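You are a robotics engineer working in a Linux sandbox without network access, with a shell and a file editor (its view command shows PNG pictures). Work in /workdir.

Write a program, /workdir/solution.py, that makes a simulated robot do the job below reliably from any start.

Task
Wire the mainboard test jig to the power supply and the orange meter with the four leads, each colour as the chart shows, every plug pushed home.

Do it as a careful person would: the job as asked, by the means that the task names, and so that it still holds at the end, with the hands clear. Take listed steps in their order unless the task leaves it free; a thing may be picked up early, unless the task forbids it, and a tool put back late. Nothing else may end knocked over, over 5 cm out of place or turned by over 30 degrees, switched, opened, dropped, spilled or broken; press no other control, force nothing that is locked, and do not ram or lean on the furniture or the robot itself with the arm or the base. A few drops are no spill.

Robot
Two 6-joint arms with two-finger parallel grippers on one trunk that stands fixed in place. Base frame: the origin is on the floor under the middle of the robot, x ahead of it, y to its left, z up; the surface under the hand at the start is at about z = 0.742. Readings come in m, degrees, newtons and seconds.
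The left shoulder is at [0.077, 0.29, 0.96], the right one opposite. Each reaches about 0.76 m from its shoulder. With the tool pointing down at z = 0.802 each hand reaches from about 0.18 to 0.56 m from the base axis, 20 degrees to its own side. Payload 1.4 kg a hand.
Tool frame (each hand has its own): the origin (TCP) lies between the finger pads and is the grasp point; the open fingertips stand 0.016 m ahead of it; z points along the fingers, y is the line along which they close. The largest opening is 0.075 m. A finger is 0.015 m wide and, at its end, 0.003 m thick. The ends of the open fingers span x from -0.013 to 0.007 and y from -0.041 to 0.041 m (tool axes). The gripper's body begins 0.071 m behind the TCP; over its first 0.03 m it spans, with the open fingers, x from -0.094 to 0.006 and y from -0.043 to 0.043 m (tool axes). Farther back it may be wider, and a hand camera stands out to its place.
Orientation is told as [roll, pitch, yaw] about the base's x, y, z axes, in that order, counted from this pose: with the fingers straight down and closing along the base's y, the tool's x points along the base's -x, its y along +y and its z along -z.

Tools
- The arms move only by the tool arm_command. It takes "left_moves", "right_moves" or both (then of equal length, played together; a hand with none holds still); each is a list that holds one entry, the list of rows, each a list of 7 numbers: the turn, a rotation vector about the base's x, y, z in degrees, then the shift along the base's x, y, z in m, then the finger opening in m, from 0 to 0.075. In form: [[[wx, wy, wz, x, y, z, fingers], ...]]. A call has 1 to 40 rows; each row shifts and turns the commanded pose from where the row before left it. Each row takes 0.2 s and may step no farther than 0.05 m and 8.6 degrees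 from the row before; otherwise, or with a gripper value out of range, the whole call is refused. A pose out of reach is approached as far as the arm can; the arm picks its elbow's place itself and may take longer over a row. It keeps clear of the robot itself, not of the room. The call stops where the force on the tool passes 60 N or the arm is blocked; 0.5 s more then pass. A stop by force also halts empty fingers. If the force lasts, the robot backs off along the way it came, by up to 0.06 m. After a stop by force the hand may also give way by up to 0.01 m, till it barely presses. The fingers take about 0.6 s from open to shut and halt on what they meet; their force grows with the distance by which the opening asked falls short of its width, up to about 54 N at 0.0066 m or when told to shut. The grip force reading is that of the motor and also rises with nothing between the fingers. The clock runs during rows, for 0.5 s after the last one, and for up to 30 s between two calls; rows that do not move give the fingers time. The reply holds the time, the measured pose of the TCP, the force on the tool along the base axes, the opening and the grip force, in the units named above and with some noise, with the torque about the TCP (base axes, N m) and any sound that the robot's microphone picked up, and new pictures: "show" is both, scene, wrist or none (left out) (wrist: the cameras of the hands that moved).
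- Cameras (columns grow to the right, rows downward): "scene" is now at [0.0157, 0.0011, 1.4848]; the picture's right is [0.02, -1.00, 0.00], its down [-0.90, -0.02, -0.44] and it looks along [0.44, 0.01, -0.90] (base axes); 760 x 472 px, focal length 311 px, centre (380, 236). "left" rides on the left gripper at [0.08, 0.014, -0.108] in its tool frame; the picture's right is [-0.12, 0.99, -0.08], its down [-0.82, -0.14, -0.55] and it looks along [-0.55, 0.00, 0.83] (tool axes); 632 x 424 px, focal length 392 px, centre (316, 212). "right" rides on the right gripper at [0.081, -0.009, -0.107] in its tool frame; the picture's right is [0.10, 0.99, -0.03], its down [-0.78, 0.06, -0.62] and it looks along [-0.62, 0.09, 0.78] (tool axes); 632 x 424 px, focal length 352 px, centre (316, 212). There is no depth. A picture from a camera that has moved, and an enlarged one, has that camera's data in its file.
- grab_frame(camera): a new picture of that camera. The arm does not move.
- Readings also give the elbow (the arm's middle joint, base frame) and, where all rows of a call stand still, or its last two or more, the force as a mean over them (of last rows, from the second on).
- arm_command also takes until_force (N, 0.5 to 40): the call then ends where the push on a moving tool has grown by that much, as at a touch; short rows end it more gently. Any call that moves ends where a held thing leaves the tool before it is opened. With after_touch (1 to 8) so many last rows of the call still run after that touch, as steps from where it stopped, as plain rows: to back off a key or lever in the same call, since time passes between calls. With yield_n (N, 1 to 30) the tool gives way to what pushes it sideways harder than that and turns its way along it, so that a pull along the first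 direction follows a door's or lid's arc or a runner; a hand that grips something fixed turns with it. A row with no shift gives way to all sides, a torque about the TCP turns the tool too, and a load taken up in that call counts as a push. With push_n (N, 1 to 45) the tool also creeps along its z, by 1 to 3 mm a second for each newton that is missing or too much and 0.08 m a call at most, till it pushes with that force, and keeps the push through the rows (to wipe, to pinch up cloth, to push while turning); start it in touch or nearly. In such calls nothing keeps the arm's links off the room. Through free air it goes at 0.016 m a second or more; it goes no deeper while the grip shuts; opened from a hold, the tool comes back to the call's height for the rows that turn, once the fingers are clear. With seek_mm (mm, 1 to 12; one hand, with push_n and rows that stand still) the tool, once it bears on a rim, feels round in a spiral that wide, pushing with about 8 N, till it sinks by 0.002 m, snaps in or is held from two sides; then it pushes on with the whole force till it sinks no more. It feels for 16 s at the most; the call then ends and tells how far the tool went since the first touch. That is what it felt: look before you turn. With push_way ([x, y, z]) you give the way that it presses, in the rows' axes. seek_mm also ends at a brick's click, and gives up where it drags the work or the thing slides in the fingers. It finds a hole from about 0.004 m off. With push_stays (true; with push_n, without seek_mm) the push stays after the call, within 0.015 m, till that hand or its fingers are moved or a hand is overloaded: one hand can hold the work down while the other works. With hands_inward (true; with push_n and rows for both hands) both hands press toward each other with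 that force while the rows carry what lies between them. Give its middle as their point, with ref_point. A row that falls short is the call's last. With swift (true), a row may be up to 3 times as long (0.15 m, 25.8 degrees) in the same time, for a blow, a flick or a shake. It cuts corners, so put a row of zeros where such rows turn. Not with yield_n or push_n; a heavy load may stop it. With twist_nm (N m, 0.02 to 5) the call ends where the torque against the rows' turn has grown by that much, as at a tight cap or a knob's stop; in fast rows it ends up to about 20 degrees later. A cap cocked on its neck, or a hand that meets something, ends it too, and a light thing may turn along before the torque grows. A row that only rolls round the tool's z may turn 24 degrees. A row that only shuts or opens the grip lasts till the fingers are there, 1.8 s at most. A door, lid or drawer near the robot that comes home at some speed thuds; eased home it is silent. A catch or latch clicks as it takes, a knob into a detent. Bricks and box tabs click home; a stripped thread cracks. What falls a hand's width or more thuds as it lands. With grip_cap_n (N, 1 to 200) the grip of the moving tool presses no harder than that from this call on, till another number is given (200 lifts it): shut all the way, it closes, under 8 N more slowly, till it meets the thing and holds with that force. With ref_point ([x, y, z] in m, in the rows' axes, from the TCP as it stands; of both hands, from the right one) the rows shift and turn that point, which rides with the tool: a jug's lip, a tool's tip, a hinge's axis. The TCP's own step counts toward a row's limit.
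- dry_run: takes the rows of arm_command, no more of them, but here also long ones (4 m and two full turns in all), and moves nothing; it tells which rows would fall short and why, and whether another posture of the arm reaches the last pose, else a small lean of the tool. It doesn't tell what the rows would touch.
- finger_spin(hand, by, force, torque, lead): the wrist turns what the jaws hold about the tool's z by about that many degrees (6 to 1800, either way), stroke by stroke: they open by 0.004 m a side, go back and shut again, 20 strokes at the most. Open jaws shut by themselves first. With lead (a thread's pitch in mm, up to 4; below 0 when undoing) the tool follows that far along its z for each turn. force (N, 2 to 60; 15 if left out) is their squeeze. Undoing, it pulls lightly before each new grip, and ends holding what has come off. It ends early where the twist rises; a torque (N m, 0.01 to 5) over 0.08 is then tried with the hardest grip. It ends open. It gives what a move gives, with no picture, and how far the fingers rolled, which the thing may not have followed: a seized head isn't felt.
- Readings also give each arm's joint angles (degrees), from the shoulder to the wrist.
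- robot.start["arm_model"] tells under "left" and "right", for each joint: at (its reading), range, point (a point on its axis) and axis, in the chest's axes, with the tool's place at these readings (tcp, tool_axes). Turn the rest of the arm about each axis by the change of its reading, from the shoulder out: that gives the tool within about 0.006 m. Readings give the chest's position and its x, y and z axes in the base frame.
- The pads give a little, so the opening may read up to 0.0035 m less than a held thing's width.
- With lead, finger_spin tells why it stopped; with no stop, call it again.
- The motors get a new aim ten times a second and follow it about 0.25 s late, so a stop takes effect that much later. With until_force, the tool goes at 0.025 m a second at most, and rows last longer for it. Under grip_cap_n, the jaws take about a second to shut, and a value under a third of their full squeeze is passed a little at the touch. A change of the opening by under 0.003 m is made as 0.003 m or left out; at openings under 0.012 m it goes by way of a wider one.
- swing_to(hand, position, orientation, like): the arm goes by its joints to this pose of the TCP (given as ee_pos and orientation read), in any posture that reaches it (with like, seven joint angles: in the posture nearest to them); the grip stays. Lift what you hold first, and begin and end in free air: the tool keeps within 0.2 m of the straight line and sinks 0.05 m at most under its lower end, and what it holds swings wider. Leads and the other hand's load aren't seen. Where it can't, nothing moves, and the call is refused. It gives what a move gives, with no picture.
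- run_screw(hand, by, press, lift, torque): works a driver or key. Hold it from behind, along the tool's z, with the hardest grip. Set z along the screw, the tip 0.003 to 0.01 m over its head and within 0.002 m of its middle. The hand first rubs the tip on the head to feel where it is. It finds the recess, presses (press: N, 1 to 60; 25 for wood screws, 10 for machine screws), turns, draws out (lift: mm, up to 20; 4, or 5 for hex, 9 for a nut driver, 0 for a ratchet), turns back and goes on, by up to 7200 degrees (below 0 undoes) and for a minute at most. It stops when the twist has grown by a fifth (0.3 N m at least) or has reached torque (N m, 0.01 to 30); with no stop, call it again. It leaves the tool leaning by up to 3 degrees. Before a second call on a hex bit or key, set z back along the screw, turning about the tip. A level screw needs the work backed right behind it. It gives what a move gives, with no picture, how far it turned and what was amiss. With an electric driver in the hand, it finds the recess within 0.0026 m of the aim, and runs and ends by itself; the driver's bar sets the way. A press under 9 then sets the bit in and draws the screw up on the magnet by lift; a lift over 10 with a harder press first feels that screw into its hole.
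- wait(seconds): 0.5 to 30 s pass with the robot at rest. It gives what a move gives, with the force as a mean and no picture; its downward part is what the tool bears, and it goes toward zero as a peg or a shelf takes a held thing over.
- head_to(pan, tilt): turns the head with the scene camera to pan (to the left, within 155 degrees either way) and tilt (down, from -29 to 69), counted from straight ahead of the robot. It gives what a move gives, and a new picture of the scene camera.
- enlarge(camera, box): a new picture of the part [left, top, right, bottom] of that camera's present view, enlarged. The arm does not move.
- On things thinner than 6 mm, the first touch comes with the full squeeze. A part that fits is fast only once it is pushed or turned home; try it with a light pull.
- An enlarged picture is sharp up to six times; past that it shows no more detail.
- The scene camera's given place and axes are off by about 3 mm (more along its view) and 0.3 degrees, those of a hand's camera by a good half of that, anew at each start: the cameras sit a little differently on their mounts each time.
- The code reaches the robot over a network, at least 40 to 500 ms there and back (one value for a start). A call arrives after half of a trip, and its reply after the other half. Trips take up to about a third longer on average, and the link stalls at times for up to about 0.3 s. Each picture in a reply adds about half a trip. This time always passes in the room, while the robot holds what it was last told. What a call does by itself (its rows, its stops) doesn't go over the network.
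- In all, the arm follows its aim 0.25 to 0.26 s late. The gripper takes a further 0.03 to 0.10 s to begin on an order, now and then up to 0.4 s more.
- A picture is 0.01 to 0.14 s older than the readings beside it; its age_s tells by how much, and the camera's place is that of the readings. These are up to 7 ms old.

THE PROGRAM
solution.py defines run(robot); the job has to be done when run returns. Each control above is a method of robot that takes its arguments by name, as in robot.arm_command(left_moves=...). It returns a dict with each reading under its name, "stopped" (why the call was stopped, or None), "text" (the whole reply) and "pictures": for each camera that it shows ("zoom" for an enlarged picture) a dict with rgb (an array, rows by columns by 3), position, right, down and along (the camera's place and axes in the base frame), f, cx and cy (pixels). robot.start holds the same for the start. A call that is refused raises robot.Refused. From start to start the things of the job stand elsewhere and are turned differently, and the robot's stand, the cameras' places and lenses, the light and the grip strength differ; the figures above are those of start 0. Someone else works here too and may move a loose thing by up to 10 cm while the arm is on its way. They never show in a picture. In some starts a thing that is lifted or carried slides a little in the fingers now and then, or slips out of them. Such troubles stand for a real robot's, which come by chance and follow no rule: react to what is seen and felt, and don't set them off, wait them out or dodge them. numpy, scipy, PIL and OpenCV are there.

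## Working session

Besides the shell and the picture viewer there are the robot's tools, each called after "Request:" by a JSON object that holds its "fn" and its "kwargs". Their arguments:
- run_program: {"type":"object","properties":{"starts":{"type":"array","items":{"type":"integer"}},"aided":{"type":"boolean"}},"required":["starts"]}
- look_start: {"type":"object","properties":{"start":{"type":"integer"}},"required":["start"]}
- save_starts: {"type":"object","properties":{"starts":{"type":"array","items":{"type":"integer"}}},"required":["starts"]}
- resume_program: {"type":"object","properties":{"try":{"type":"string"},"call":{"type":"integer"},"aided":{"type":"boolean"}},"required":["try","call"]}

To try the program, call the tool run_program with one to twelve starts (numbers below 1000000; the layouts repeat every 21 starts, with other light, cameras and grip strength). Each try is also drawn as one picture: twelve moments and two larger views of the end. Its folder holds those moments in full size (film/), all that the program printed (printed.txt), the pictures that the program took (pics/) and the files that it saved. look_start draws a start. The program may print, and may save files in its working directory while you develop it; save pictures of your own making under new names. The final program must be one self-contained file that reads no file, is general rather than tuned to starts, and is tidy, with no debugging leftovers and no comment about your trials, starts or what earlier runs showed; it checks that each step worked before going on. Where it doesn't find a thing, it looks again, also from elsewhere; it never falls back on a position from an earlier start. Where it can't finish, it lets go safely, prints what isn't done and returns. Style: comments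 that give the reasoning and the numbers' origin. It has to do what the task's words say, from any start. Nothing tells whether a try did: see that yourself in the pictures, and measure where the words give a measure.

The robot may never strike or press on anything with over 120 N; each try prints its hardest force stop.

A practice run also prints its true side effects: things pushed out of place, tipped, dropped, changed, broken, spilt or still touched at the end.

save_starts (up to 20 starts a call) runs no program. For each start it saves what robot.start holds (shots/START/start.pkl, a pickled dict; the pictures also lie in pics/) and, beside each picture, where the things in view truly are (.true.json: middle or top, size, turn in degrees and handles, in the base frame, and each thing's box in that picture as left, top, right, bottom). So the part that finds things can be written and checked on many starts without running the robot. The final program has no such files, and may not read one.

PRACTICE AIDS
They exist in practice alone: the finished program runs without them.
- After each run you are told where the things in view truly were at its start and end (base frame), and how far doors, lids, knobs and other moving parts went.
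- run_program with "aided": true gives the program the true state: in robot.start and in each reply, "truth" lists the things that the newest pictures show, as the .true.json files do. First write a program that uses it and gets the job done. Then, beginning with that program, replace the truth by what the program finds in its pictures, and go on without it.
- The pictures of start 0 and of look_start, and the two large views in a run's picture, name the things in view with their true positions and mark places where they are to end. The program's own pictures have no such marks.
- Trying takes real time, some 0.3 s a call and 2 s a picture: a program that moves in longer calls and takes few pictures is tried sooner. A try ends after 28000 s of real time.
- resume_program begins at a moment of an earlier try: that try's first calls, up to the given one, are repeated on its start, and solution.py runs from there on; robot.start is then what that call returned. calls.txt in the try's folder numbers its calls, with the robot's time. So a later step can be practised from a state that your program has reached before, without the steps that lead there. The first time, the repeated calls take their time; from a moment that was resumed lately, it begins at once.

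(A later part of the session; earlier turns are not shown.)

```bash
cd /workdir && cat src/e_bench.py && cat src/d_see.py
```

```text
# ---------------------------------------------------------------- the bench

# Sizes of the equipment, measured in rectified pictures. They all vary together by a few percent,
# so each is multiplied by the scale that the length of the jig's row of sockets gives.
JIG_SOCKETS, JIG_HEIGHT = np.array([-103, -44, 44, 103]) * MM, 28 * MM
METER_SOCKETS, METER_HEIGHT = np.array([-26, 0, 26]) * MM, 32 * MM
SUPPLY_SOCKETS, SUPPLY_SOCKET_HEIGHT = np.array([-35.1, 0, 35.1]) * MM, 33 * MM
SUPPLY_SIZE = np.array([112, 145, 126]) * MM
SUPPLY_RIM = 2 * MM                         # by this much its panel stands out of the blue case
SUPPLY_PIVOT = np.array([0, 0.13, 0])       # what the supply turns about when its front is pushed aside
RING_RADIUS = 8.5 * MM
PLUG_WIDTH, PLUG_LENGTH, PIN_LENGTH, SLEEVE_LENGTH = 12 * MM, 29 * MM, 16 * MM, 10 * MM
LEAD_LENGTH = 0.465         # between the middles of its plugs; the one size that does not vary
ARCH_HEIGHT = 0.13          # how high a cable rises from a plug that stands in the jig or the meter

# The sockets from left to right, on the bench as on the chart.
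SOCKET_NAMES = ['supply -', 'supply EARTH', 'supply +', 'jig 19 V', 'jig GND', 'jig REF', 'jig TEST',
                'meter A', 'meter COM', 'meter V']

BASE = Frame(np.zeros(3), np.eye(3))
BASE_PLATE = Box(BASE, [-0.1, -0.43, 0.75], [0.16, 0.43, 0.87])      # the robot's, on which both arms stand
MAT = Box(BASE, [-0.41, -0.25, -1], [0.41, -0.03, 1])       # its part in front of the devices, in the bench's frame

Socket = namedtuple('Socket', 'panel colour')       # the panel's origin is the hole, its z points out of it
# A plug that lies on the bench: the middle of its body, the heading of its pin, and how clearly it shows.
Plug = namedtuple('Plug', 'colour middle azimuth score')


class Bench:
    """What the scene camera has found.

    `frame` lies on the bench top under the middle of the jig's sockets: x runs along them to the
    right, y toward the wall. `supply` lies under the middle of the supply's front panel, y into the case."""

    def __init__(self, link):
        self.link = link
        self.height = 0.742         # good to about 0.01 m; calibrating an arm measures it
        self.sockets, self.plugs = {}, []
        self.supply_home = None     # where the supply stood at first
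        self.misses = []            # the places where a grip has failed
        self.unseen = []            # the sockets whose plugs the latest survey did not show
        self.wired, self.snapped = {}, {}       # by socket: its plug's colour, and whether that was heard to go home

    def photograph(self, points, focal=1150, pan=0):
        """Views that show the points; a focal length of 1150 px resolves 0.75 mm on the bench."""
        whole = View(self.link.call('head_to', pan=pan, tilt=58)['pictures']['scene'])
        return self.link.enlarge('scene', whole, points, focal)

    def find_fixtures(self, views):
        """Locate the jig and the meter in its cradle, both of which are screwed down, and the chart behind the jig."""
        ahead = Frame.level([0, 0, self.height + JIG_HEIGHT], -90 * DEG)
        rings = find_rings(views, Patch(ahead, (-0.6, 0.6), (0.2, 0.8), 0.8 * MM), RING_RADIUS)
        jig = find_row(rings, JIG_SOCKETS, ['red', 'plain', 'blue', 'yellow'], ahead.axes[:, 0])
        meter = find_row(rings, METER_SOCKETS, ['plain', 'plain', 'red'], ahead.axes[:, 0])
        if not (jig and meter):
            raise Failed('the sockets of the jig and the meter were not found')
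        self.eye = views[0].frame.origin
        row = jig[-1].point - jig[0].point
        self.scale = norm(row) / np.ptp(JIG_SOCKETS)
        for name, ring in zip(SOCKET_NAMES[3:], jig + meter):
            top = self.height + self.scale * (JIG_HEIGHT if 'jig' in name else METER_HEIGHT)
            point = pierce(self.eye, ring.point - self.eye, Frame.level(top * UP, 0))
            self.sockets[name] = Socket(Frame.level(point, azimuth_of(row)), ring.colour)
        middle = np.mean([self.sockets[name].panel.origin for name in SOCKET_NAMES[3:7]], axis=0)
        self.frame = Frame.level(np.r_[middle[:2], self.height], azimuth_of(row))
        # The chart, 0.42 m wide, leans against the wall by about 7 degrees.
        leaning = Frame(self.frame.world([0, 0.126, 0]), self.frame.axes @ turn([1, 0, 0], 82.5 * DEG))
        self.chart = Patch(leaning, (-0.21, 0.21), (0.05, 0.34), 0.7 * MM)

    def plane(self, height):
        return Frame(self.frame.world(height * UP), self.frame.axes)

    def read_chart(self, views):
        """The lead colour for each socket that gets one: the colour of the line below its ring on the chart."""
        rings = find_rings(views, self.chart, 9.5 * MM)
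        level = np.median([ring.point[2] for ring in rings[:len(SOCKET_NAMES)]] or [0])
        rings = [ring for ring in rings if abs(ring.point[2] - level) < 5 * MM and ring.score > 0.6]
        rings.sort(key=lambda ring: self.frame.local(ring.point)[0])
        unlike = sum(ring.colour != self.sockets[name].colour for ring, name in zip(rings[3:], SOCKET_NAMES[3:]))
        if len(rings) != len(SOCKET_NAMES) or unlike > 1:
            raise Failed("the chart's rings do not match the sockets")
        self.supply_colours = [ring.colour for ring in rings[:3]]
        image = cv2.medianBlur(rectify(views, self.chart), 3)
        image = image * (180 / np.median(image, axis=(0, 1)))       # the paper becomes a neutral light grey
        wiring = {}
        for name, ring in zip(SOCKET_NAMES, rings):
            column, row = np.round(self.chart.pixel(ring.point) + [0, 35 * MM / self.chart.pitch]).astype(int)
            colour = 'black' if image[row, column].max() < 80 else colour_name(image[row, column])
            if colour in LEAD_COLOURS:
                wiring[name] = colour
        if sorted(wiring.values()) != sorted(2 * list(LEAD_COLOURS)):
            raise Failed('the chart does not show two ends for each lead')
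        return wiring

    def find_supply(self, views):
        """Fit the outline of the supply's blue case, first blurred and over a wide range, then sharp."""
        width, depth, height = self.scale * SUPPLY_SIZE
        patch = Patch(self.plane(height / 2), (-0.6, 0.05), (-0.28, 0.26), MM)
        image = np.float32(cv2.GaussianBlur(rectify(views, patch), (0, 0), 1) / self.mat)
        # Hue is used because shade changes it little: 0 for the mat, 0.2 for the case, 0.55 for lead and mainboard.
        blueness = (image[..., 2] - image[..., 0]) / (image[..., 2] + image[..., 0] + 0.05)
        blueness[(blueness > 0.36) | (image[..., 0] > 0.8)] = 0
        case = largest_part(opened(blueness > 0.09, 21))        # 21 mm is wider than any plug
        if not case.any():
            raise Failed('the supply was not found')
        likeness = np.clip(2 * blueness / np.median(blueness[case]) - 0.5, 0, 1)
        corners = Box(BASE, [-width / 2, SUPPLY_RIM - depth / 2, -height / 2],
                      [width / 2, depth / 2 - SUPPLY_RIM, height / 2]).corners()
        top, walls = [1, 3, 7, 5], [[0, 1, 3, 2], [4, 5, 7, 6], [2, 3, 7, 6]]      # left, right and back

        def shape(azimuth):
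            eye = Frame.level(middle, azimuth).local(self.eye)
            outline = pierce(eye, corners - eye, BASE)[:, :2]
            places = np.transpose(grid(*[np.arange(-0.16, 0.16, 0.7 * blur)] * 2))
            outside = beyond_polygon(places, outline[top])
            for wall in walls:
                centre, beyond = corners[wall].mean(0), beyond_polygon(places, outline[wall])
                facing = unit(centre) @ unit(eye - centre)
                # Walls help the rough search only, and not at a grazing angle, where they mirror the room.
                if facing > 0.3 and blur > 5 * MM:
                    outside = np.minimum(outside, beyond)
                elif facing > 0:
                    outside[beyond < 0] = 1
            return outline_weights(places, outside, blur)

        middle = patch.world(pixels_of(case).mean(0))
        azimuths = azimuth_of(self.frame.axes[:, 0]) + np.arange(-100, 101, 5) * DEG
        for blur in (10 * MM, 5 * MM, 3 * MM):
            near = middle + np.transpose(grid(*[np.arange(-6, 7) * blur] * 2, [0]))
            score, middle, *azimuths = fit_shape(likeness, patch, shape, near, azimuths)
        if score < 0.5:         # a perfect outline scores 1
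            raise Failed("the supply's outline was not found")
        self.place_supply(Frame.level(middle, azimuths[0]) @ Frame.level([0, -depth / 2, -height / 2], 0))

    def place_supply(self, frame):
        self.supply = frame
        for name, offset, colour in zip(SOCKET_NAMES, SUPPLY_SOCKETS, self.supply_colours):
            hole = self.supply.world(self.scale * np.array([offset, 0, SUPPLY_SOCKET_HEIGHT]))
            self.sockets[name] = Socket(Frame(hole, self.supply.axes @ turn([1, 0, 0], 90 * DEG)), colour)

    def strayed(self, supply):
        """For a pose of the supply, the shift of its middle and the size of its turn from where it belongs."""
        middle = SUPPLY_SIZE * [0, 0.5, 0]
        return (supply.world(middle) - self.supply_home.world(middle),
                abs(azimuth_of(supply.axes[:, 0] @ self.supply_home.axes)))

    def devices(self):
        """Boxes round the three devices, their knobs and the plugs that are in."""
        meter = Frame(np.r_[self.sockets['meter COM'].panel.origin[:2], self.height], self.frame.axes)
        width, depth, height = SUPPLY_SIZE / MM
        boxes = [(self.frame, [-150, -31, 0], [150, 100, JIG_HEIGHT / MM]),
                 (self.frame, [-110, 30, 0], [115, 104, 42]),                   # the mainboard
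                 (self.frame, [-166, 30, 0], [166, 60, 6]),                     # the mounting tabs
                 (meter, [-47, -25, 0], [47, 130, METER_HEIGHT / MM]),
                 (meter, [-22, 28, 0], [22, 74, 48]),                           # the range dial
                 (meter, [-68, 40, 0], [68, 70, 6]),
                 (self.supply, [-width / 2, 0, 0], [width / 2, depth, height]),
                 (self.supply, [-34, -10, 66], [-18, 0, 81]),                   # the knobs
                 (self.supply, [18, -10, 66], [34, 0, 81])]
        boxes += [(self.sockets[name].panel, [-7, -7, 0], [7, 7, 40]) for name in self.wired]
        return [Box(frame, np.multiply(low, self.scale * MM), np.multiply(high, self.scale * MM))
                for frame, low, high in boxes]

    def open_ground(self, patch, eye):
        """Mask of where the bench top is not hidden from `eye` by a device or the robot's base plate."""
        mask = np.uint8(np.abs(self.frame.local(patch.points())[..., 1] + 0.07) < 0.2)
        for box in self.devices() + [BASE_PLATE]:
            corners = box.corners()
            corners[:, 2] = np.minimum(corners[:, 2], eye[2] - 0.03)
            outline = patch.pixel(pierce(eye, corners - eye, patch.frame))
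            cv2.fillConvexPoly(mask, cv2.convexHull(np.int32(np.round(outline))), 0)
        return mask

    def find_plugs(self, colour, likeness, patch, eye):
        """The plugs that show in one colour's map, the clearest first.

        A plug in full view scores about 0.9, a cable that is doubled or crossed about 0.5."""
        half_length, half_width, sleeve = self.scale * np.array([PLUG_LENGTH / 2, PLUG_WIDTH / 2, SLEEVE_LENGTH])
        places = np.transpose(grid(np.linspace(-1, 1, 41) * (half_length + sleeve), np.linspace(-13, 13, 23) * MM))
        thickness = cv2.GaussianBlur(likeness, (0, 0), 5 * MM / patch.pitch)
        plugs = []
        for pixel in peaks(thickness, 0.45, 15 * MM / patch.pitch)[:12]:
            near = patch.world(pixel)

            def shape(azimuth):
                # Seen at a slant, the body's sides widen its outline.
                slant = np.abs(Frame.level(eye, azimuth).local(near)[:2]) / (eye[2] - near[2])
                body = (np.abs(places) - [half_length, half_width] - 0.6 * half_width * slant).max(1)
                tail = np.maximum(places[:, 0], np.abs(places[:, 1]) - half_width / 2)
                return outline_weights(places, np.minimum(body, tail), 2.5 * MM)

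            around = near + np.transpose(grid(*[np.arange(-6, 7, 3) * MM] * 2, [0]))
            fits = [fit_shape(likeness, patch, shape, around, np.arange(0, 360, 10) * DEG)]
            fits.append(fit_shape(likeness, patch, shape, around, [fits[0][2] + np.pi]))
            score, middle, azimuth = max(fits, key=lambda fit: fit[0])
            plugs.append(Plug(colour, middle, azimuth, score))
        return [plug for plug in sorted(plugs, key=lambda plug: -plug.score) if plug.score > 0.6 and
                not any(other.score > plug.score and norm(other.middle - plug.middle) < 10 * MM for other in plugs)]

    def ground(self):
        """The part of the bench where leads may lie, at the height of a lying plug's axis."""
        return Patch(self.plane(self.scale * PLUG_WIDTH / 2), (-0.54, 0.52), (-0.28, 0.14), 0.8 * MM)

    def survey(self, views):
        """Locate everything that is loose, and check that the plugs that were put in are still there."""
        patch = self.ground()
        self.mat = np.median(rectify(views, Patch(self.frame, (-0.3, 0.3), (-0.2, -0.06), 3 * MM)), axis=(0, 1))
        face = Patch(self.sockets['meter COM'].panel, (-0.03, 0.03), (0.01, 0.07), 3 * MM)
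        if np.median(rectify(views, face) / self.mat) > 0.65:       # a third for the meter's face, 1 for the mat
            raise Failed('the meter was not found in its cradle')
        self.find_supply(views)
        self.visible = self.open_ground(patch, self.eye)
        self.maps, self.cables, self.plugs, self.unseen = {}, {}, [], []
        for colour, likeness in lead_maps(rectify(views, patch), self.mat).items():
            self.maps[colour] = self.visible * likeness
            self.cables[colour] = patch.world(pixels_of(opened(likeness > 0.5, 3)))
            plugs = self.find_plugs(colour, self.maps[colour], patch, self.eye)
            for name in [name for name in self.wired if self.wired[name] == colour]:
                if not self.shows_plug(name, likeness):
                    self.unseen.append(name)
                    # One that has snapped home counts as out only if something else says so too.
                    spare = len(plugs) + len(self.anchors(colour)) > 2
                    if spare or self.link.pops or not self.snapped[name] or self.is_bare(views, name):
                        del self.wired[name]
            self.plugs += plugs[:2 - len(self.anchors(colour))]
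        self.plugs += [self.hidden_plug(colour) for colour in self.maps
                       if len(self.anchors(colour)) < 2 and all(plug.colour != colour for plug in self.plugs)]
        self.link.pops = 0

    def shows_plug(self, name, likeness):
        """Whether the lead's colour is seen where the core of its plug would stand in this socket."""
        patch = self.ground()
        core = self.sockets[name].panel.world(np.transpose(grid([-3, 0, 3], [-3, 0, 3], range(10, 29, 2))) * MM)
        shown = np.mean(sample(likeness, patch.pixel(pierce(self.eye, core - self.eye, patch.frame))) > 0.5)
        # Cables may hide over half of a plug, but one that did not snap has to show clearly that it stands.
        return shown >= (0.3 if self.snapped[name] else 0.85)

    def is_bare(self, views, name):
        """A bare socket's ring scores over 0.7, what is left of it round a plug 0.63 at most."""
        patch = Patch(self.sockets[name].panel, (-0.02, 0.02), (-0.02, 0.02), 0.8 * MM)
        return any(ring.score > 0.7 and norm(ring.point - patch.frame.origin) < 8 * MM
                   for ring in find_rings(views, patch, self.scale * RING_RADIUS))

    def anchors(self, colour):
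        """Where the lead's cable leaves those of its plugs that are in."""
        return [self.sockets[name].panel.world((PLUG_LENGTH + SLEEVE_LENGTH) * UP)
                for name in self.wired if self.wired[name] == colour]

    def follow(self, colour, start, end=None):
        """Points along a lead. Where its colour is missing, it rather runs under something than over bare ground."""
        patch = self.ground()
        cover = cv2.dilate(np.max([*self.maps.values(), 1.0 - self.visible], axis=0), disc(3))
        toll = 1 + 10 * (1 - cv2.GaussianBlur(self.maps[colour], (0, 0), 1)) ** 2 + 30 * (1 - cover)
        ends = [patch.pixel(pierce(self.eye, point - self.eye, patch.frame))
                for point in (start, end) if point is not None]
        return patch.world(ndimage.gaussian_filter1d(trace(toll, *ends) * 1.0, 6, axis=0, mode='nearest'))

    def hidden_plug(self, colour):
        """A stand-in for a plug that does not show: where its cable is last seen."""
        seen = largest_part(opened(self.maps[colour] > 0.6, 3))
        if not seen.any():
            raise Failed(f'the {colour} lead was not found')
        course = self.follow(colour, self.follow(colour, self.ground().world(pixels_of(seen)[0]))[-1])
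        for anchor in self.anchors(colour):
            course = course if norm(course[0] - anchor) > norm(course[-1] - anchor) else course[::-1]
        return Plug(colour, course[0], azimuth_of(course[0] - course[:30][-1]), 0)

    def course(self, plug):
        """Points along the cable, from this plug on."""
        others = [other.middle for other in self.plugs if other.colour == plug.colour and other is not plug]
        return self.follow(plug.colour, plug.middle, *others, *self.anchors(plug.colour))

    def uncovered(self, plug):
        """The points of the cable's course up to where it first runs under another lead."""
        course = self.course(plug)
        pixels = self.ground().pixel(course)
        others = np.max([sample(self.maps[other], pixels) for other in self.maps if other != plug.colour], axis=0)
        return course[:1 + np.argmax(np.r_[others > 0.7, True])]

    def overhangs(self, points):
        """Which points lie beyond the mat's front edge, a finger's width from the bench's own."""
        return self.frame.local(points)[:, 1] < MAT.low[1]

    def cable_over(self, name, colour):
        """The place and heading of any other lead's cable that a plug of this colour would pinch in the socket."""
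        panel, ring = self.sockets[name]
        for other in sorted(set(LEAD_COLOURS) - {colour, ring, 'black'}):       # the holes themselves are black
            points = pierce(self.eye, self.cables[other] - self.eye, panel.moved(4 * MM * panel.axes[:, 2]))
            gaps = norm(panel.local(points)[:, :2])
            if np.sum(gaps < RING_RADIUS) > 10:         # a plug's corners reach as far as the ring
                near = points[gaps < 15 * MM]
                return near.mean(0), azimuth_of(np.linalg.eigh(np.cov(near.T))[1][:, -1])
        return None

    def slack(self, colour, points):
        """By how much the lead's loose plug could go beyond the points; the bends at its two ends take 0.055 m."""
        return np.min([LEAD_LENGTH - 0.055 - norm(points - anchor) for anchor in self.anchors(colour)] +
                      [np.ones(len(points))], axis=0)

    def crowding(self, colour, middles, azimuths, width):
        """The area (mm2) of cables and plugs where the fingers would land round things of that colour and width."""
        along, across = grid(np.arange(-22, 17, 2) * MM, np.arange(-18, 19, 2) * MM)       # what open fingertips span
        offsets = np.c_[along, across, 0 * along] @ np.swapaxes(turn(UP, azimuths), -1, -2)
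        pixels = self.ground().pixel(middles[..., None, :] + offsets)
        beside = np.abs(across) > width / 2 + 4 * MM
        return 4 * np.any([(sample(likeness, pixels) > 0.6) & (beside | (other != colour))
                           for other, likeness in self.maps.items()], axis=0).sum(-1)

    def free_ground(self, colour, points):
        """How far the points lie from the other leads and from where the mat ends or is hidden."""
        patch = self.ground()
        free = self.visible & (MAT.distance(self.frame.local(patch.points())) < 0)
        for other, likeness in self.maps.items():
            free &= (likeness < 0.6) | (other == colour)
        return sample(ndimage.distance_transform_edt(free), patch.pixel(points)) * patch.pitch


# ---------------------------------------------------------------- finding things in pictures

# Colours of the leads, as multiples of the grey mat's red, green and blue.
LEAD_COLOURS = {'red': (1.3, 0.38, 0.35), 'black': (0.31, 0.3, 0.3),
                'blue': (0.38, 0.68, 1.35), 'yellow': (1.5, 1.25, 0.24)}

Ring = namedtuple('Ring', 'point score colour')


def disc(diameter):
    return cv2.getStructuringElement(cv2.MORPH_ELLIPSE, (int(diameter) | 1,) * 2)


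def opened(mask, diameter):
    return cv2.morphologyEx(np.uint8(mask), cv2.MORPH_OPEN, disc(diameter)) > 0


def largest_part(mask):
    labels, count = ndimage.label(mask)
    return labels == 1 + np.argmax(np.bincount(labels.ravel())[1:]) if count else mask


def pixels_of(mask):
    return np.argwhere(mask)[:, ::-1]


def peaks(score, least, spacing):
    """Local maxima of a score image as (column, row), the highest first."""
    score = np.float32(score)
    found = pixels_of((score > least) & (score == cv2.dilate(score, disc(2 * spacing))))
    return found[np.argsort(-score[found[:, 1], found[:, 0]])]


def colour_name(rgb):
    """The nearest printed colour; black, grey and white are all 'plain'."""
    if np.ptp(rgb) < 0.2 * max(rgb) + 28:       # a colour cast makes up to 25 of it, a true colour over 60
        return 'plain'
    hue = cv2.cvtColor(np.float32([[rgb]]), cv2.COLOR_RGB2HSV)[0, 0, 0]
    hues = {'red': 0, 'yellow': 48, 'green': 135, 'blue': 220}
    return min(hues, key=lambda name: abs(wrapped((hue - hues[name]) * DEG)))


def find_rings(views, patch, radius):
    """Sockets and printed rings: places where the colour depends mostly on the distance from the middle.

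    A ring's score is the share of the colour's variance that this distance explains."""
    image = np.float32(rectify(views, patch))
    reach = round(1.2 * radius / patch.pitch)
    distance = np.hypot(*np.mgrid[-reach - 1:reach + 2, -reach - 1:reach + 2])
    circles = np.maximum(1 - np.abs(distance - np.arange(reach + 1)[:, None, None]), 0)
    circles /= circles.sum()

    def power(kernel):
        return (cv2.filter2D(image, -1, kernel) ** 2).sum(-1) / kernel.sum()

    flat = power(circles.sum(0))
    variance = cv2.filter2D((image ** 2).sum(-1), -1, circles.sum(0)) - flat
    score = (sum(power(circle) for circle in circles) - flat) / (variance + 60)     # 60: the cameras' grain
    rings = []
    for pixel in peaks(score, 0.35, reach)[:80]:
        before, after = sample(score, pixel - np.eye(2)), sample(score, pixel + np.eye(2))
        top = score[pixel[1], pixel[0]]
        middle = pixel + (after - before) / (2 * (2 * top - before - after) + 1e-9)     # the parabola's vertex
        # The coloured collar takes up the outer half of the radius.
        band = middle + 0.76 * radius / patch.pitch * heading(np.arange(16) * np.pi / 8)[:, :2]
        rgb = [np.median(sample(image[..., channel], band)) for channel in range(3)]
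        rings.append(Ring(patch.world(middle), top, colour_name(rgb)))
    return rings


def find_row(rings, offsets, colours, rightward):
    """The rings, from left to right, that stand in a row with these offsets and have these colours.

    The row's length may be off by 12 %, twice what the sizes of things vary by."""
    points, rows = np.array([ring.point for ring in rings]), []
    for first, last in itertools.permutations(points, 2):
        if (last - first) @ rightward > 0 and abs(norm(last - first) / np.ptp(offsets) - 1) < 0.12:
            expected = first + np.outer((offsets - offsets[0]) / np.ptp(offsets), last - first)
            misses = norm(expected[:, None] - points)
            row = [rings[i] for i in misses.argmin(1)]
            if misses.min(1).max() < 3 * MM and sorted(ring.colour for ring in row) == sorted(colours):
                rows.append(row)
    return max(rows, key=lambda row: sum(ring.score for ring in row), default=None)


def misfit(image, colour, darkest, brightest):
    """Each pixel's distance from a colour that may be lit more or less brightly."""
    colour = np.float32(colour)
    shade = np.clip((image * colour).sum(-1) / ((colour ** 2).sum(-1) + 1e-6), darkest, brightest)
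    return norm(image - shade[..., None] * colour)


def lead_maps(image, mat):
    """For each lead colour, how surely (0 to 1) each pixel has it rather than another's or the background's."""
    # A median over 60 px, four plugs' widths, leaves out the leads. The ranges of brightness allow for shadows.
    small = cv2.medianBlur(cv2.resize(image, None, fx=0.25, fy=0.25, interpolation=cv2.INTER_AREA), 15)
    background = np.float32(cv2.resize(small, image.shape[1::-1]) / mat)
    image = np.float32(cv2.GaussianBlur(image, (0, 0), 0.6) / mat)
    misfits = {name: misfit(image, colour, 0.5, 1.3) for name, colour in LEAD_COLOURS.items()}
    stripes = np.median(image, axis=1, keepdims=True)       # such as the strip of wood along the bench's edge
    misfits['background'] = np.min([misfit(image, background, 0.7, 1.1), misfit(image, stripes, 0.8, 1.2),
                                    misfit(image, (1, 1, 1), 0.75, 2)], axis=0)
    maps = {}
    for name in LEAD_COLOURS:
        others = np.min([value for other, value in misfits.items() if other != name], axis=0)
        # 0.04 stands for the cameras' grain.
        maps[name] = np.clip(0.5 + (others - misfits[name] - 0.04) / (others + misfits[name] + 0.04), 0, 1)
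    return maps


def beyond_polygon(places, corners):
    """About how far each place lies outside a convex polygon; negative inside."""
    normals = unit((np.roll(corners, 1, axis=0) - corners)[:, ::-1] * [1, -1])
    normals *= np.where((normals * (corners - corners.mean(0))).sum(1) < 0, -1, 1)[:, None]
    return (places @ normals.T - (corners * normals).sum(1)).max(1)


def outline_weights(places, outside, blur):
    """Weights that take the mean just inside an outline less the mean just outside it."""
    weights = -outside * np.exp(-0.5 * (outside / blur) ** 2)
    weights /= np.where(weights > 0, weights[weights > 0].sum(), -weights[weights < 0].sum())
    return places[np.abs(outside) < 3 * blur], weights[np.abs(outside) < 3 * blur]


def fit_shape(image, patch, shape, points, azimuths):
    """The level pose near the given candidates at which a shape's weighted samples of the image sum highest.

    `shape` gives sample places and weights for an azimuth. Returns the score, the place and the azimuth."""
    def score(point, azimuth):
        places, weights = shape(azimuth)
        return sample(image, patch.pixel(point[..., None, :] + places @ turn(UP, azimuth)[:, :2].T)) @ weights

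    scores = np.array([score(points, azimuth) for azimuth in azimuths])
    a, p = np.unravel_index(scores.argmax(), scores.shape)

    def pose(x):
        return points[p] + [x[0] * MM, x[1] * MM, 0], azimuths[a] + x[2] * 2 * DEG

    best = minimize(lambda x: -score(*pose(x)), np.zeros(3), method='Nelder-Mead',
                    options={'initial_simplex': np.eye(4, 3), 'xatol': 0.05})
    return -best.fun, *pose(best.x)


def trace(toll, start, end=None):
    """The pixels of the cheapest way through an image of tolls, on which a cable costs 1 and all else more.

    Without an end, the way leads to where it has gained the most by following the cable."""
    index = np.arange(toll.size).reshape(toll.shape)
    steps = [(index[:, :-1], index[:, 1:], 1), (index[:-1], index[1:], 1),
             (index[:-1, :-1], index[1:, 1:], 2 ** 0.5), (index[:-1, 1:], index[1:, :-1], 2 ** 0.5)]
    here, there, length = np.hstack([np.reshape(np.broadcast_arrays(*step), (3, -1)) for step in steps])
    here, there = here.astype(int), there.astype(int)
    graph = sparse.csr_matrix((length * (toll.flat[here] + toll.flat[there]) / 2, (here, there)), (toll.size,) * 2)

    def node(pixel):
        return np.ravel_multi_index(np.int32(pixel[::-1] + 0.5), toll.shape, mode='clip')

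    costs, previous = dijkstra(graph, directed=False, indices=node(start), return_predecessors=True)
    if end is None:
        gains = 4 * norm(pixels_of(toll > 0) - start) - costs
        way = [np.where(toll.ravel() < 2, gains, -np.inf).argmax()]
    else:
        way = [node(end)]
    while previous[way[-1]] >= 0:
        way.append(previous[way[-1]])
    return np.transpose(np.unravel_index(way[::-1], toll.shape))[:, ::-1]
```

```bash
cd /workdir && cat src/a_geom.py src/c_arm.py src/h_hold.py
```

```text
"""Wire the test jig to the power supply and the meter with four banana leads.

The scene camera finds the sockets, the supply and the leads, and reads the colours off the chart. The arms err by
far more than a socket's hole is wide, so each is first calibrated against the scene camera with its own camera.
Then the robot takes one step at a time and surveys the bench after each. A step picks up a plug, feels for the hole
with its pin and pushes until it is heard to snap, or else it makes ready for that: it lays the plug another way,
wipes a cable off the socket or turns the supply a little.

Lengths are in metres, forces in newtons and angles in radians unless it says otherwise. Where there is a choice,
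many candidates are drawn and the one of the lowest cost is taken. The weights in such costs are set so that a
drawback that is just worth avoiding counts about 1.
"""
import itertools
from collections import Counter, namedtuple

import cv2
import numpy as np
from scipy import ndimage, sparse
from scipy.optimize import least_squares, minimize
from scipy.sparse.csgraph import dijkstra
from scipy.spatial.transform import Rotation

DEG = np.pi / 180
MM = 0.001
UP = np.array([0.0, 0.0, 1.0])


class Failed(Exception):
    """A step did not work; the message says which."""


# ---------------------------------------------------------------- geometry

def norm(v):
    return np.linalg.norm(v, axis=-1)


def unit(v):
    return np.asarray(v, float) / norm(v)[..., None]


def heading(azimuth):
    return np.stack([np.cos(azimuth), np.sin(azimuth), 0 * azimuth], -1)


def azimuth_of(v):
    return np.arctan2(v[..., 1], v[..., 0])


def wrapped(angle):
    return (angle + np.pi) % (2 * np.pi) - np.pi


def turn(axis, angle=1.0):
    """Rotation matrices about one axis; `angle` may be an array."""
    vectors = np.multiply.outer(angle, np.asarray(axis, float))
    return Rotation.from_rotvec(vectors.reshape(-1, 3)).as_matrix().reshape(vectors.shape + (3,))


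def rotation_vector(matrix):
    return Rotation.from_matrix(matrix).as_rotvec()


def apply(matrix, v):
    return np.einsum('...ij,...j->...i', matrix, v)


def grid(*ranges):
    """Every combination of the given values, as one flat array for each range."""
    return [values.ravel() for values in np.meshgrid(*ranges, indexing='ij')]


class Frame:
    """An origin and three axes (the columns of `axes`)."""

    def __init__(self, origin, axes):
        self.origin, self.axes = np.asarray(origin, float), np.asarray(axes, float)

    @classmethod
    def level(cls, origin, azimuth):
        return cls(origin, turn(UP, azimuth))

    def world(self, local):
        return self.origin + np.asarray(local) @ self.axes.T

    def local(self, world):
        return (np.asarray(world) - self.origin) @ self.axes

    def moved(self, shift):
        return Frame(self.origin + shift, self.axes)

    def inverse(self):
        return Frame(self.local(np.zeros(3)), self.axes.T)

    def __matmul__(self, inner):
        return Frame(self.world(inner.origin), self.axes @ inner.axes)


class Box:
    """The space between two corners in a frame."""

    def __init__(self, frame, low, high):
        self.frame, self.low, self.high = frame, np.asarray(low, float), np.asarray(high, float)

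    def distance(self, points):
        beyond = np.abs(self.frame.local(points) - (self.low + self.high) / 2) - (self.high - self.low) / 2
        return norm(np.maximum(beyond, 0)) + np.minimum(beyond.max(-1), 0)

    def corners(self):
        return self.frame.world(list(itertools.product(*zip(self.low, self.high))))


class Patch:
    """A pixel grid on a frame's x-y plane: columns run along x, rows against y."""

    def __init__(self, frame, x_range, y_range, pitch):
        self.frame, self.pitch = frame, pitch
        self.corner = np.array([x_range[0], y_range[1]])
        self.shape = (int(np.ptp(y_range) / pitch) + 1, int(np.ptp(x_range) / pitch) + 1)

    def world(self, pixels):
        flat = self.corner + np.asarray(pixels) * [self.pitch, -self.pitch]
        return self.frame.origin + flat @ self.frame.axes[:, :2].T

    def pixel(self, points):
        return (self.frame.local(points)[..., :2] - self.corner) / [self.pitch, -self.pitch]

    def points(self):
        return self.world(np.stack(np.meshgrid(np.arange(self.shape[1]), np.arange(self.shape[0])), -1))


def sample(image, pixels, outside=0.0):
    """Values of a one-channel image at (column, row) places."""
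    return ndimage.map_coordinates(image, [pixels[..., 1], pixels[..., 0]], order=1, cval=outside)


class View:
    """A picture and the pinhole camera that took it."""

    def __init__(self, picture):
        self.rgb, self.focal = np.asarray(picture['rgb'], np.uint8), picture['f']
        # The camera data count from a pixel's corner, arrays from its middle.
        self.centre = np.array([picture['cx'], picture['cy']]) - 0.5
        self.frame = Frame(picture['position'], np.transpose([picture[k] for k in ('right', 'down', 'along')]))

    def pixel(self, points):
        local = self.frame.local(points)
        return self.centre + self.focal * local[..., :2] / np.maximum(local[..., 2:], 1e-4)

    def ray(self, pixels):
        flat = (np.asarray(pixels) - self.centre) / self.focal
        return unit(flat @ self.frame.axes[:, :2].T + self.frame.axes[:, 2])

    def inset(self, pixels):
        """How far the pixels lie inside the picture's border."""
        return np.minimum(pixels, np.array(self.rgb.shape[1::-1]) - 1 - pixels).min(-1)


def pierce(origin, rays, plane):
    """Where rays from `origin` meet the x-y plane of the frame `plane`."""
    normal = plane.axes[:, 2]
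    return origin + rays * (((plane.origin - origin) @ normal) / (rays @ normal))[..., None]


def rectify(views, patch):
    """The patch seen square on, each pixel from the sharpest view that shows it; black where none does."""
    points = patch.points()
    image, best = np.zeros(patch.shape + (3,), np.uint8), np.zeros(patch.shape)
    for view in views:
        pixels = view.pixel(points).astype(np.float32)
        inset = view.inset(pixels)
        rank = np.where(inset > 2, view.focal + inset, 0)
        better = rank > best
        image[better] = cv2.remap(view.rgb, pixels, None, cv2.INTER_LINEAR)[better]
        best = np.maximum(best, rank)
    return image


# ---------------------------------------------------------------- moving an arm

class Link:
    """The robot, with its latest readings kept. It counts the plugs that it hears snap in and pop out."""

    def __init__(self, robot):
        self.robot, self.readings, self.snaps, self.pops = robot, robot.start, 0, 0

    def call(self, control, **arguments):
        """Use one of the robot's controls; a refusal becomes a failed step."""
        try:
            reply = getattr(self.robot, control)(**arguments)
        except self.robot.Refused as refusal:
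            raise Failed(f'{control} was refused: {refusal}') from refusal
        if 'left_ee_pos' in reply:
            self.readings = reply
        self.snaps += 'snap' in str(reply.get('heard'))
        self.pops += 'pop' in str(reply.get('heard'))
        return reply

    def enlarge(self, camera, whole, points, focal):
        """The camera's view `whole`, and as many enlarged views of that focal length as it takes to show the points."""
        size = np.array(whole.rgb.shape[1::-1])
        span = np.round(size / np.clip(focal / whole.focal, 1, 6))
        pixels = np.clip(whole.pixel(points).reshape(-1, 2), 0, size)
        counts = np.ceil(np.ptp(pixels, axis=0) / (0.95 * span) + 1e-6)     # the views overlap by 5 %
        views = [whole]
        for index in itertools.product(*map(np.arange, counts)):
            middle = (pixels.min(0) + pixels.max(0)) / 2 + (index - (counts - 1) / 2) * 0.95 * span
            if np.any(np.all(np.abs(pixels - middle) < span / 2, axis=1)):
                corner = np.clip(np.round(middle - span / 2), 0, size - span)
                reply = self.call('enlarge', camera=camera, box=[int(v) for v in np.r_[corner, corner + span]])
                views.append(View(reply['pictures']['zoom']))
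        return views


class Arm(Kinematics):
    """One arm with its gripper and camera."""

    # Folded up above its own shoulder, where it neither hides the bench nor meets a wall.
    PARK = np.array([0, -28, 60, 88, 0, 0]) * DEG
    WIDEST = 0.075
    # N m per rad by which a joint is held back from its aim, from the force readings under a push.
    STIFFNESS = np.array([230, 230, 230, 14, 14, 11])

    def __init__(self, link, side):
        super().__init__(link.robot.start, side)
        self.link, self.side = link, side
        self.aim, self.bias, self.opening = self.q, np.zeros(6), self.WIDEST
        self.mount = self.read_frame().inverse() @ View(link.robot.start['pictures'][side]).frame

    def read(self, name):
        return self.link.readings[f'{self.side}_{name}']

    def read_frame(self):
        """The tool's frame as the motors read it; its orientation is counted from the fingers pointing down."""
        axes = Rotation.from_euler('xyz', self.read('orientation'), degrees=True).as_matrix()
        return Frame(self.read('ee_pos'), axes @ np.diag([-1.0, 1.0, -1.0]))

    @property
    def q(self):
        """The joint angles, worked out from the pose reading, which is finer than their own."""
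        frame = self.read_frame()
        return self.angles(frame.axes, frame.origin)

    def frame(self):
        """Where the tool truly is."""
        tool, tcp = self.pose(self.q)
        return Frame(tcp, tool)

    def look(self, points=None, focal=0):
        """The hand camera's view, and enlarged ones of any given points, each with the camera's true place."""
        views = [View(self.link.call('grab_frame', camera=self.side)['pictures'][self.side])]
        camera = views[0].frame = self.frame() @ self.mount
        if points is not None:
            views = self.link.enlarge(self.side, views[0], points, focal)
        for view in views:
            view.frame = camera
        return views

    def rows(self, path):
        """Rows that lead through the joint angles in `path`, kept under the 0.05 m and 8.6 degrees a row may take."""
        rows = []
        for a, b in zip(path[:-1], path[1:]):
            for count in itertools.count(1):
                _, _, tool, tcp = self.chain(np.linspace(a, b, count + 1))
                turns = np.degrees(rotation_vector(tool[1:] @ np.swapaxes(tool[:-1], 1, 2)))
                shifts = np.diff(tcp, axis=0)
                if norm(turns).max() < 7 and norm(shifts).max() < 0.04:
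                    break
            rows += np.c_[turns, shifts, np.full(count, self.opening)].tolist()
        return rows

    def play(self, path):
        """Lead the motors' aim through `path`, and let it stand there for a row."""
        rows = self.rows([self.aim, *path, path[-1]])
        self.aim = path[-1]
        for first in range(0, len(rows), 40):
            reply = self.link.call('arm_command', **{self.side + '_moves': [rows[first:first + 40]]})
            if reply['stopped']:
                # The motors go on pressing, and the force that they read tells where their aim has been left.
                twist = self.chain(self.q).axes @ self.read('wrist_torque') / self.STIFFNESS
                self.aim = self.q + self.bias - self.spring(self.q, self.read('wrist_force'), np.zeros(3)) - twist
                raise Failed(reply['stopped'])
        if 'would meet the other arm' in reply['text']:
            raise Failed('the other arm is in the way')

    def move(self, path):
        """A move through free air. It counts from where the arm is, so that no error builds up in the aim."""
        self.aim = self.q
        self.play(path)
        self.bias = self.aim - self.q
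        if norm(self.chain(self.aim).tcp - self.read('ee_pos')) > 0.08:      # sag and friction explain half of that
            raise Failed(f'the {self.side} arm fell short')

    def reach(self, frame):
        return self.solve(frame.axes, frame.origin)

    def approach(self, frames):
        """Step through poses on a line and learn the bias of the aim that makes up for sag and friction on it."""
        for frame in frames:
            self.press([frame])
            if norm(self.read('wrist_force')) > 30:     # twice what friction makes of the reading
                raise Failed(f'the {self.side} hand met something')
            self.bias = self.bias + 0.7 * (self.reach(frame) - self.q)      # not all of it: part of the miss is chance

    def spring(self, q, force, at):
        """The joints are springs: aimed this far beyond q, they press with `force` at the tool's point `at`."""
        joints, axes, tool, tcp = self.chain(q)
        return np.cross(axes, tcp + tool @ at - joints) @ force / self.STIFFNESS

    def press(self, frames, force=np.zeros(3), at=np.zeros(3)):
        """After `approach`, lead the tool through poses while it presses with that force."""
        self.play([q + self.bias + self.spring(q, force, at) for q in map(self.reach, frames)])

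    def grip(self, opening):
        """Move only the fingers; returns the opening that they have come to."""
        self.opening = opening
        self.play([self.aim])
        return self.read('grip_width')


# ---------------------------------------------------------------- ways of holding and inserting a plug

JAW_GAP = 26 * MM           # the opening round a 12 mm plug: more than the arm errs by, and little room is taken
HOVER = 0.06                # the height from which the hand comes straight down, and to which it lifts

# `pin` is the frame of a plug that is home: its origin is the body's middle, and x points into the socket.
Insertion = namedtuple('Insertion', 'cost pilot hold pin')


def hold_at(lean, camera_ahead, back, thickness):
    """The tool's frame within that of a thing that lies on the bench (x toward its pin, z up).

    The fingers lean toward the pin, and their tips rest on the bench, `back` behind the thing's middle."""
    axes = turn([0, 1, 0], -lean) @ np.diag([1.0, -1, -1] if camera_ahead else [-1.0, 1, -1])
    tips = np.array([[-12.5, 0, 16], [0, 0, 16], [6, 0, 16]]) * MM @ axes.T      # heel, middle and toe of a fingertip
    return Frame([-back - tips[1, 0], 0, -tips[:, 2].min() - thickness / 2], axes)


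def insertions(pilot, name, toward):
    """For each hold with which this arm can bring a plug home in the socket, the best roll about the pin.

    `toward` is the direction in which the cable will leave."""
    arm, bench, panel = pilot.arm, pilot.bench, pilot.bench.sockets[name].panel
    # Leaning farther, the gripper's heel (29 degrees) or its camera (50) would meet the bench at the pick.
    leans = [(lean, True) for lean in range(29, -8, -6)] + [(lean, False) for lean in range(50, -1, -10)]
    rolls = np.arange(-180, 180, 4) * DEG
    pins = panel.axes @ turn(UP, rolls) @ np.transpose([[0, 0, -1], [-1, 0, 0], [0, 1, 0]])
    home = panel.world(bench.scale * PLUG_LENGTH / 2 * UP)
    spare = np.array([6, 6, 14, 20, 20, 12]) * DEG      # by this much the joints are aimed farther for the push
    options = []
    for lean, camera_ahead in leans:
        hold = hold_at(lean * DEG, camera_ahead, (4 if 'supply' in name else 1) * MM, bench.scale * PLUG_WIDTH)
        poses = [arm.solve(pins @ hold.axes, home + pins @ (hold.origin - [out, 0, 0]))
                 for out in (0, PIN_LENGTH + 12 * MM)]
        room = np.min([pilot.room(q, PLUG_WIDTH + 3 * MM) for q in poses], axis=0)
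        # Wanted are room, a straight wrist, range to spare, and that the cable falls away from the hand.
        cost = (np.maximum(8 * MM - room, 0) / (6 * MM)) ** 2 + poses[0][:, 4] ** 2
        cost += (np.minimum(arm.slack(poses[0], spare), 0) / (8 * DEG)) ** 2
        if 'supply' in name:        # the camera should face the panel
            cost += 0.5 * rolls ** 2 + 1.5 * camera_ahead
        else:
            cost += 0.4 * (1 - pins @ hold.axes[:, 2] @ toward)
        best = cost.argmin()
        if room[best] > -10 * MM:
            options.append(Insertion(cost[best], pilot, hold, Frame(home, pins[best])))
    return options


def can_take(pilot, hold, middles, azimuths):
    """Which of these lying plugs the hand can come down on with that hold."""
    axes, able = turn(UP, azimuths), np.ones(len(azimuths), bool)
    for height in (6 * MM, HOVER):
        if able.any():
            q = pilot.arm.solve(axes[able] @ hold.axes, (middles + axes @ hold.origin)[able] + height * UP)
            able[able] = pilot.room(q, JAW_GAP) > 0
    return able
```

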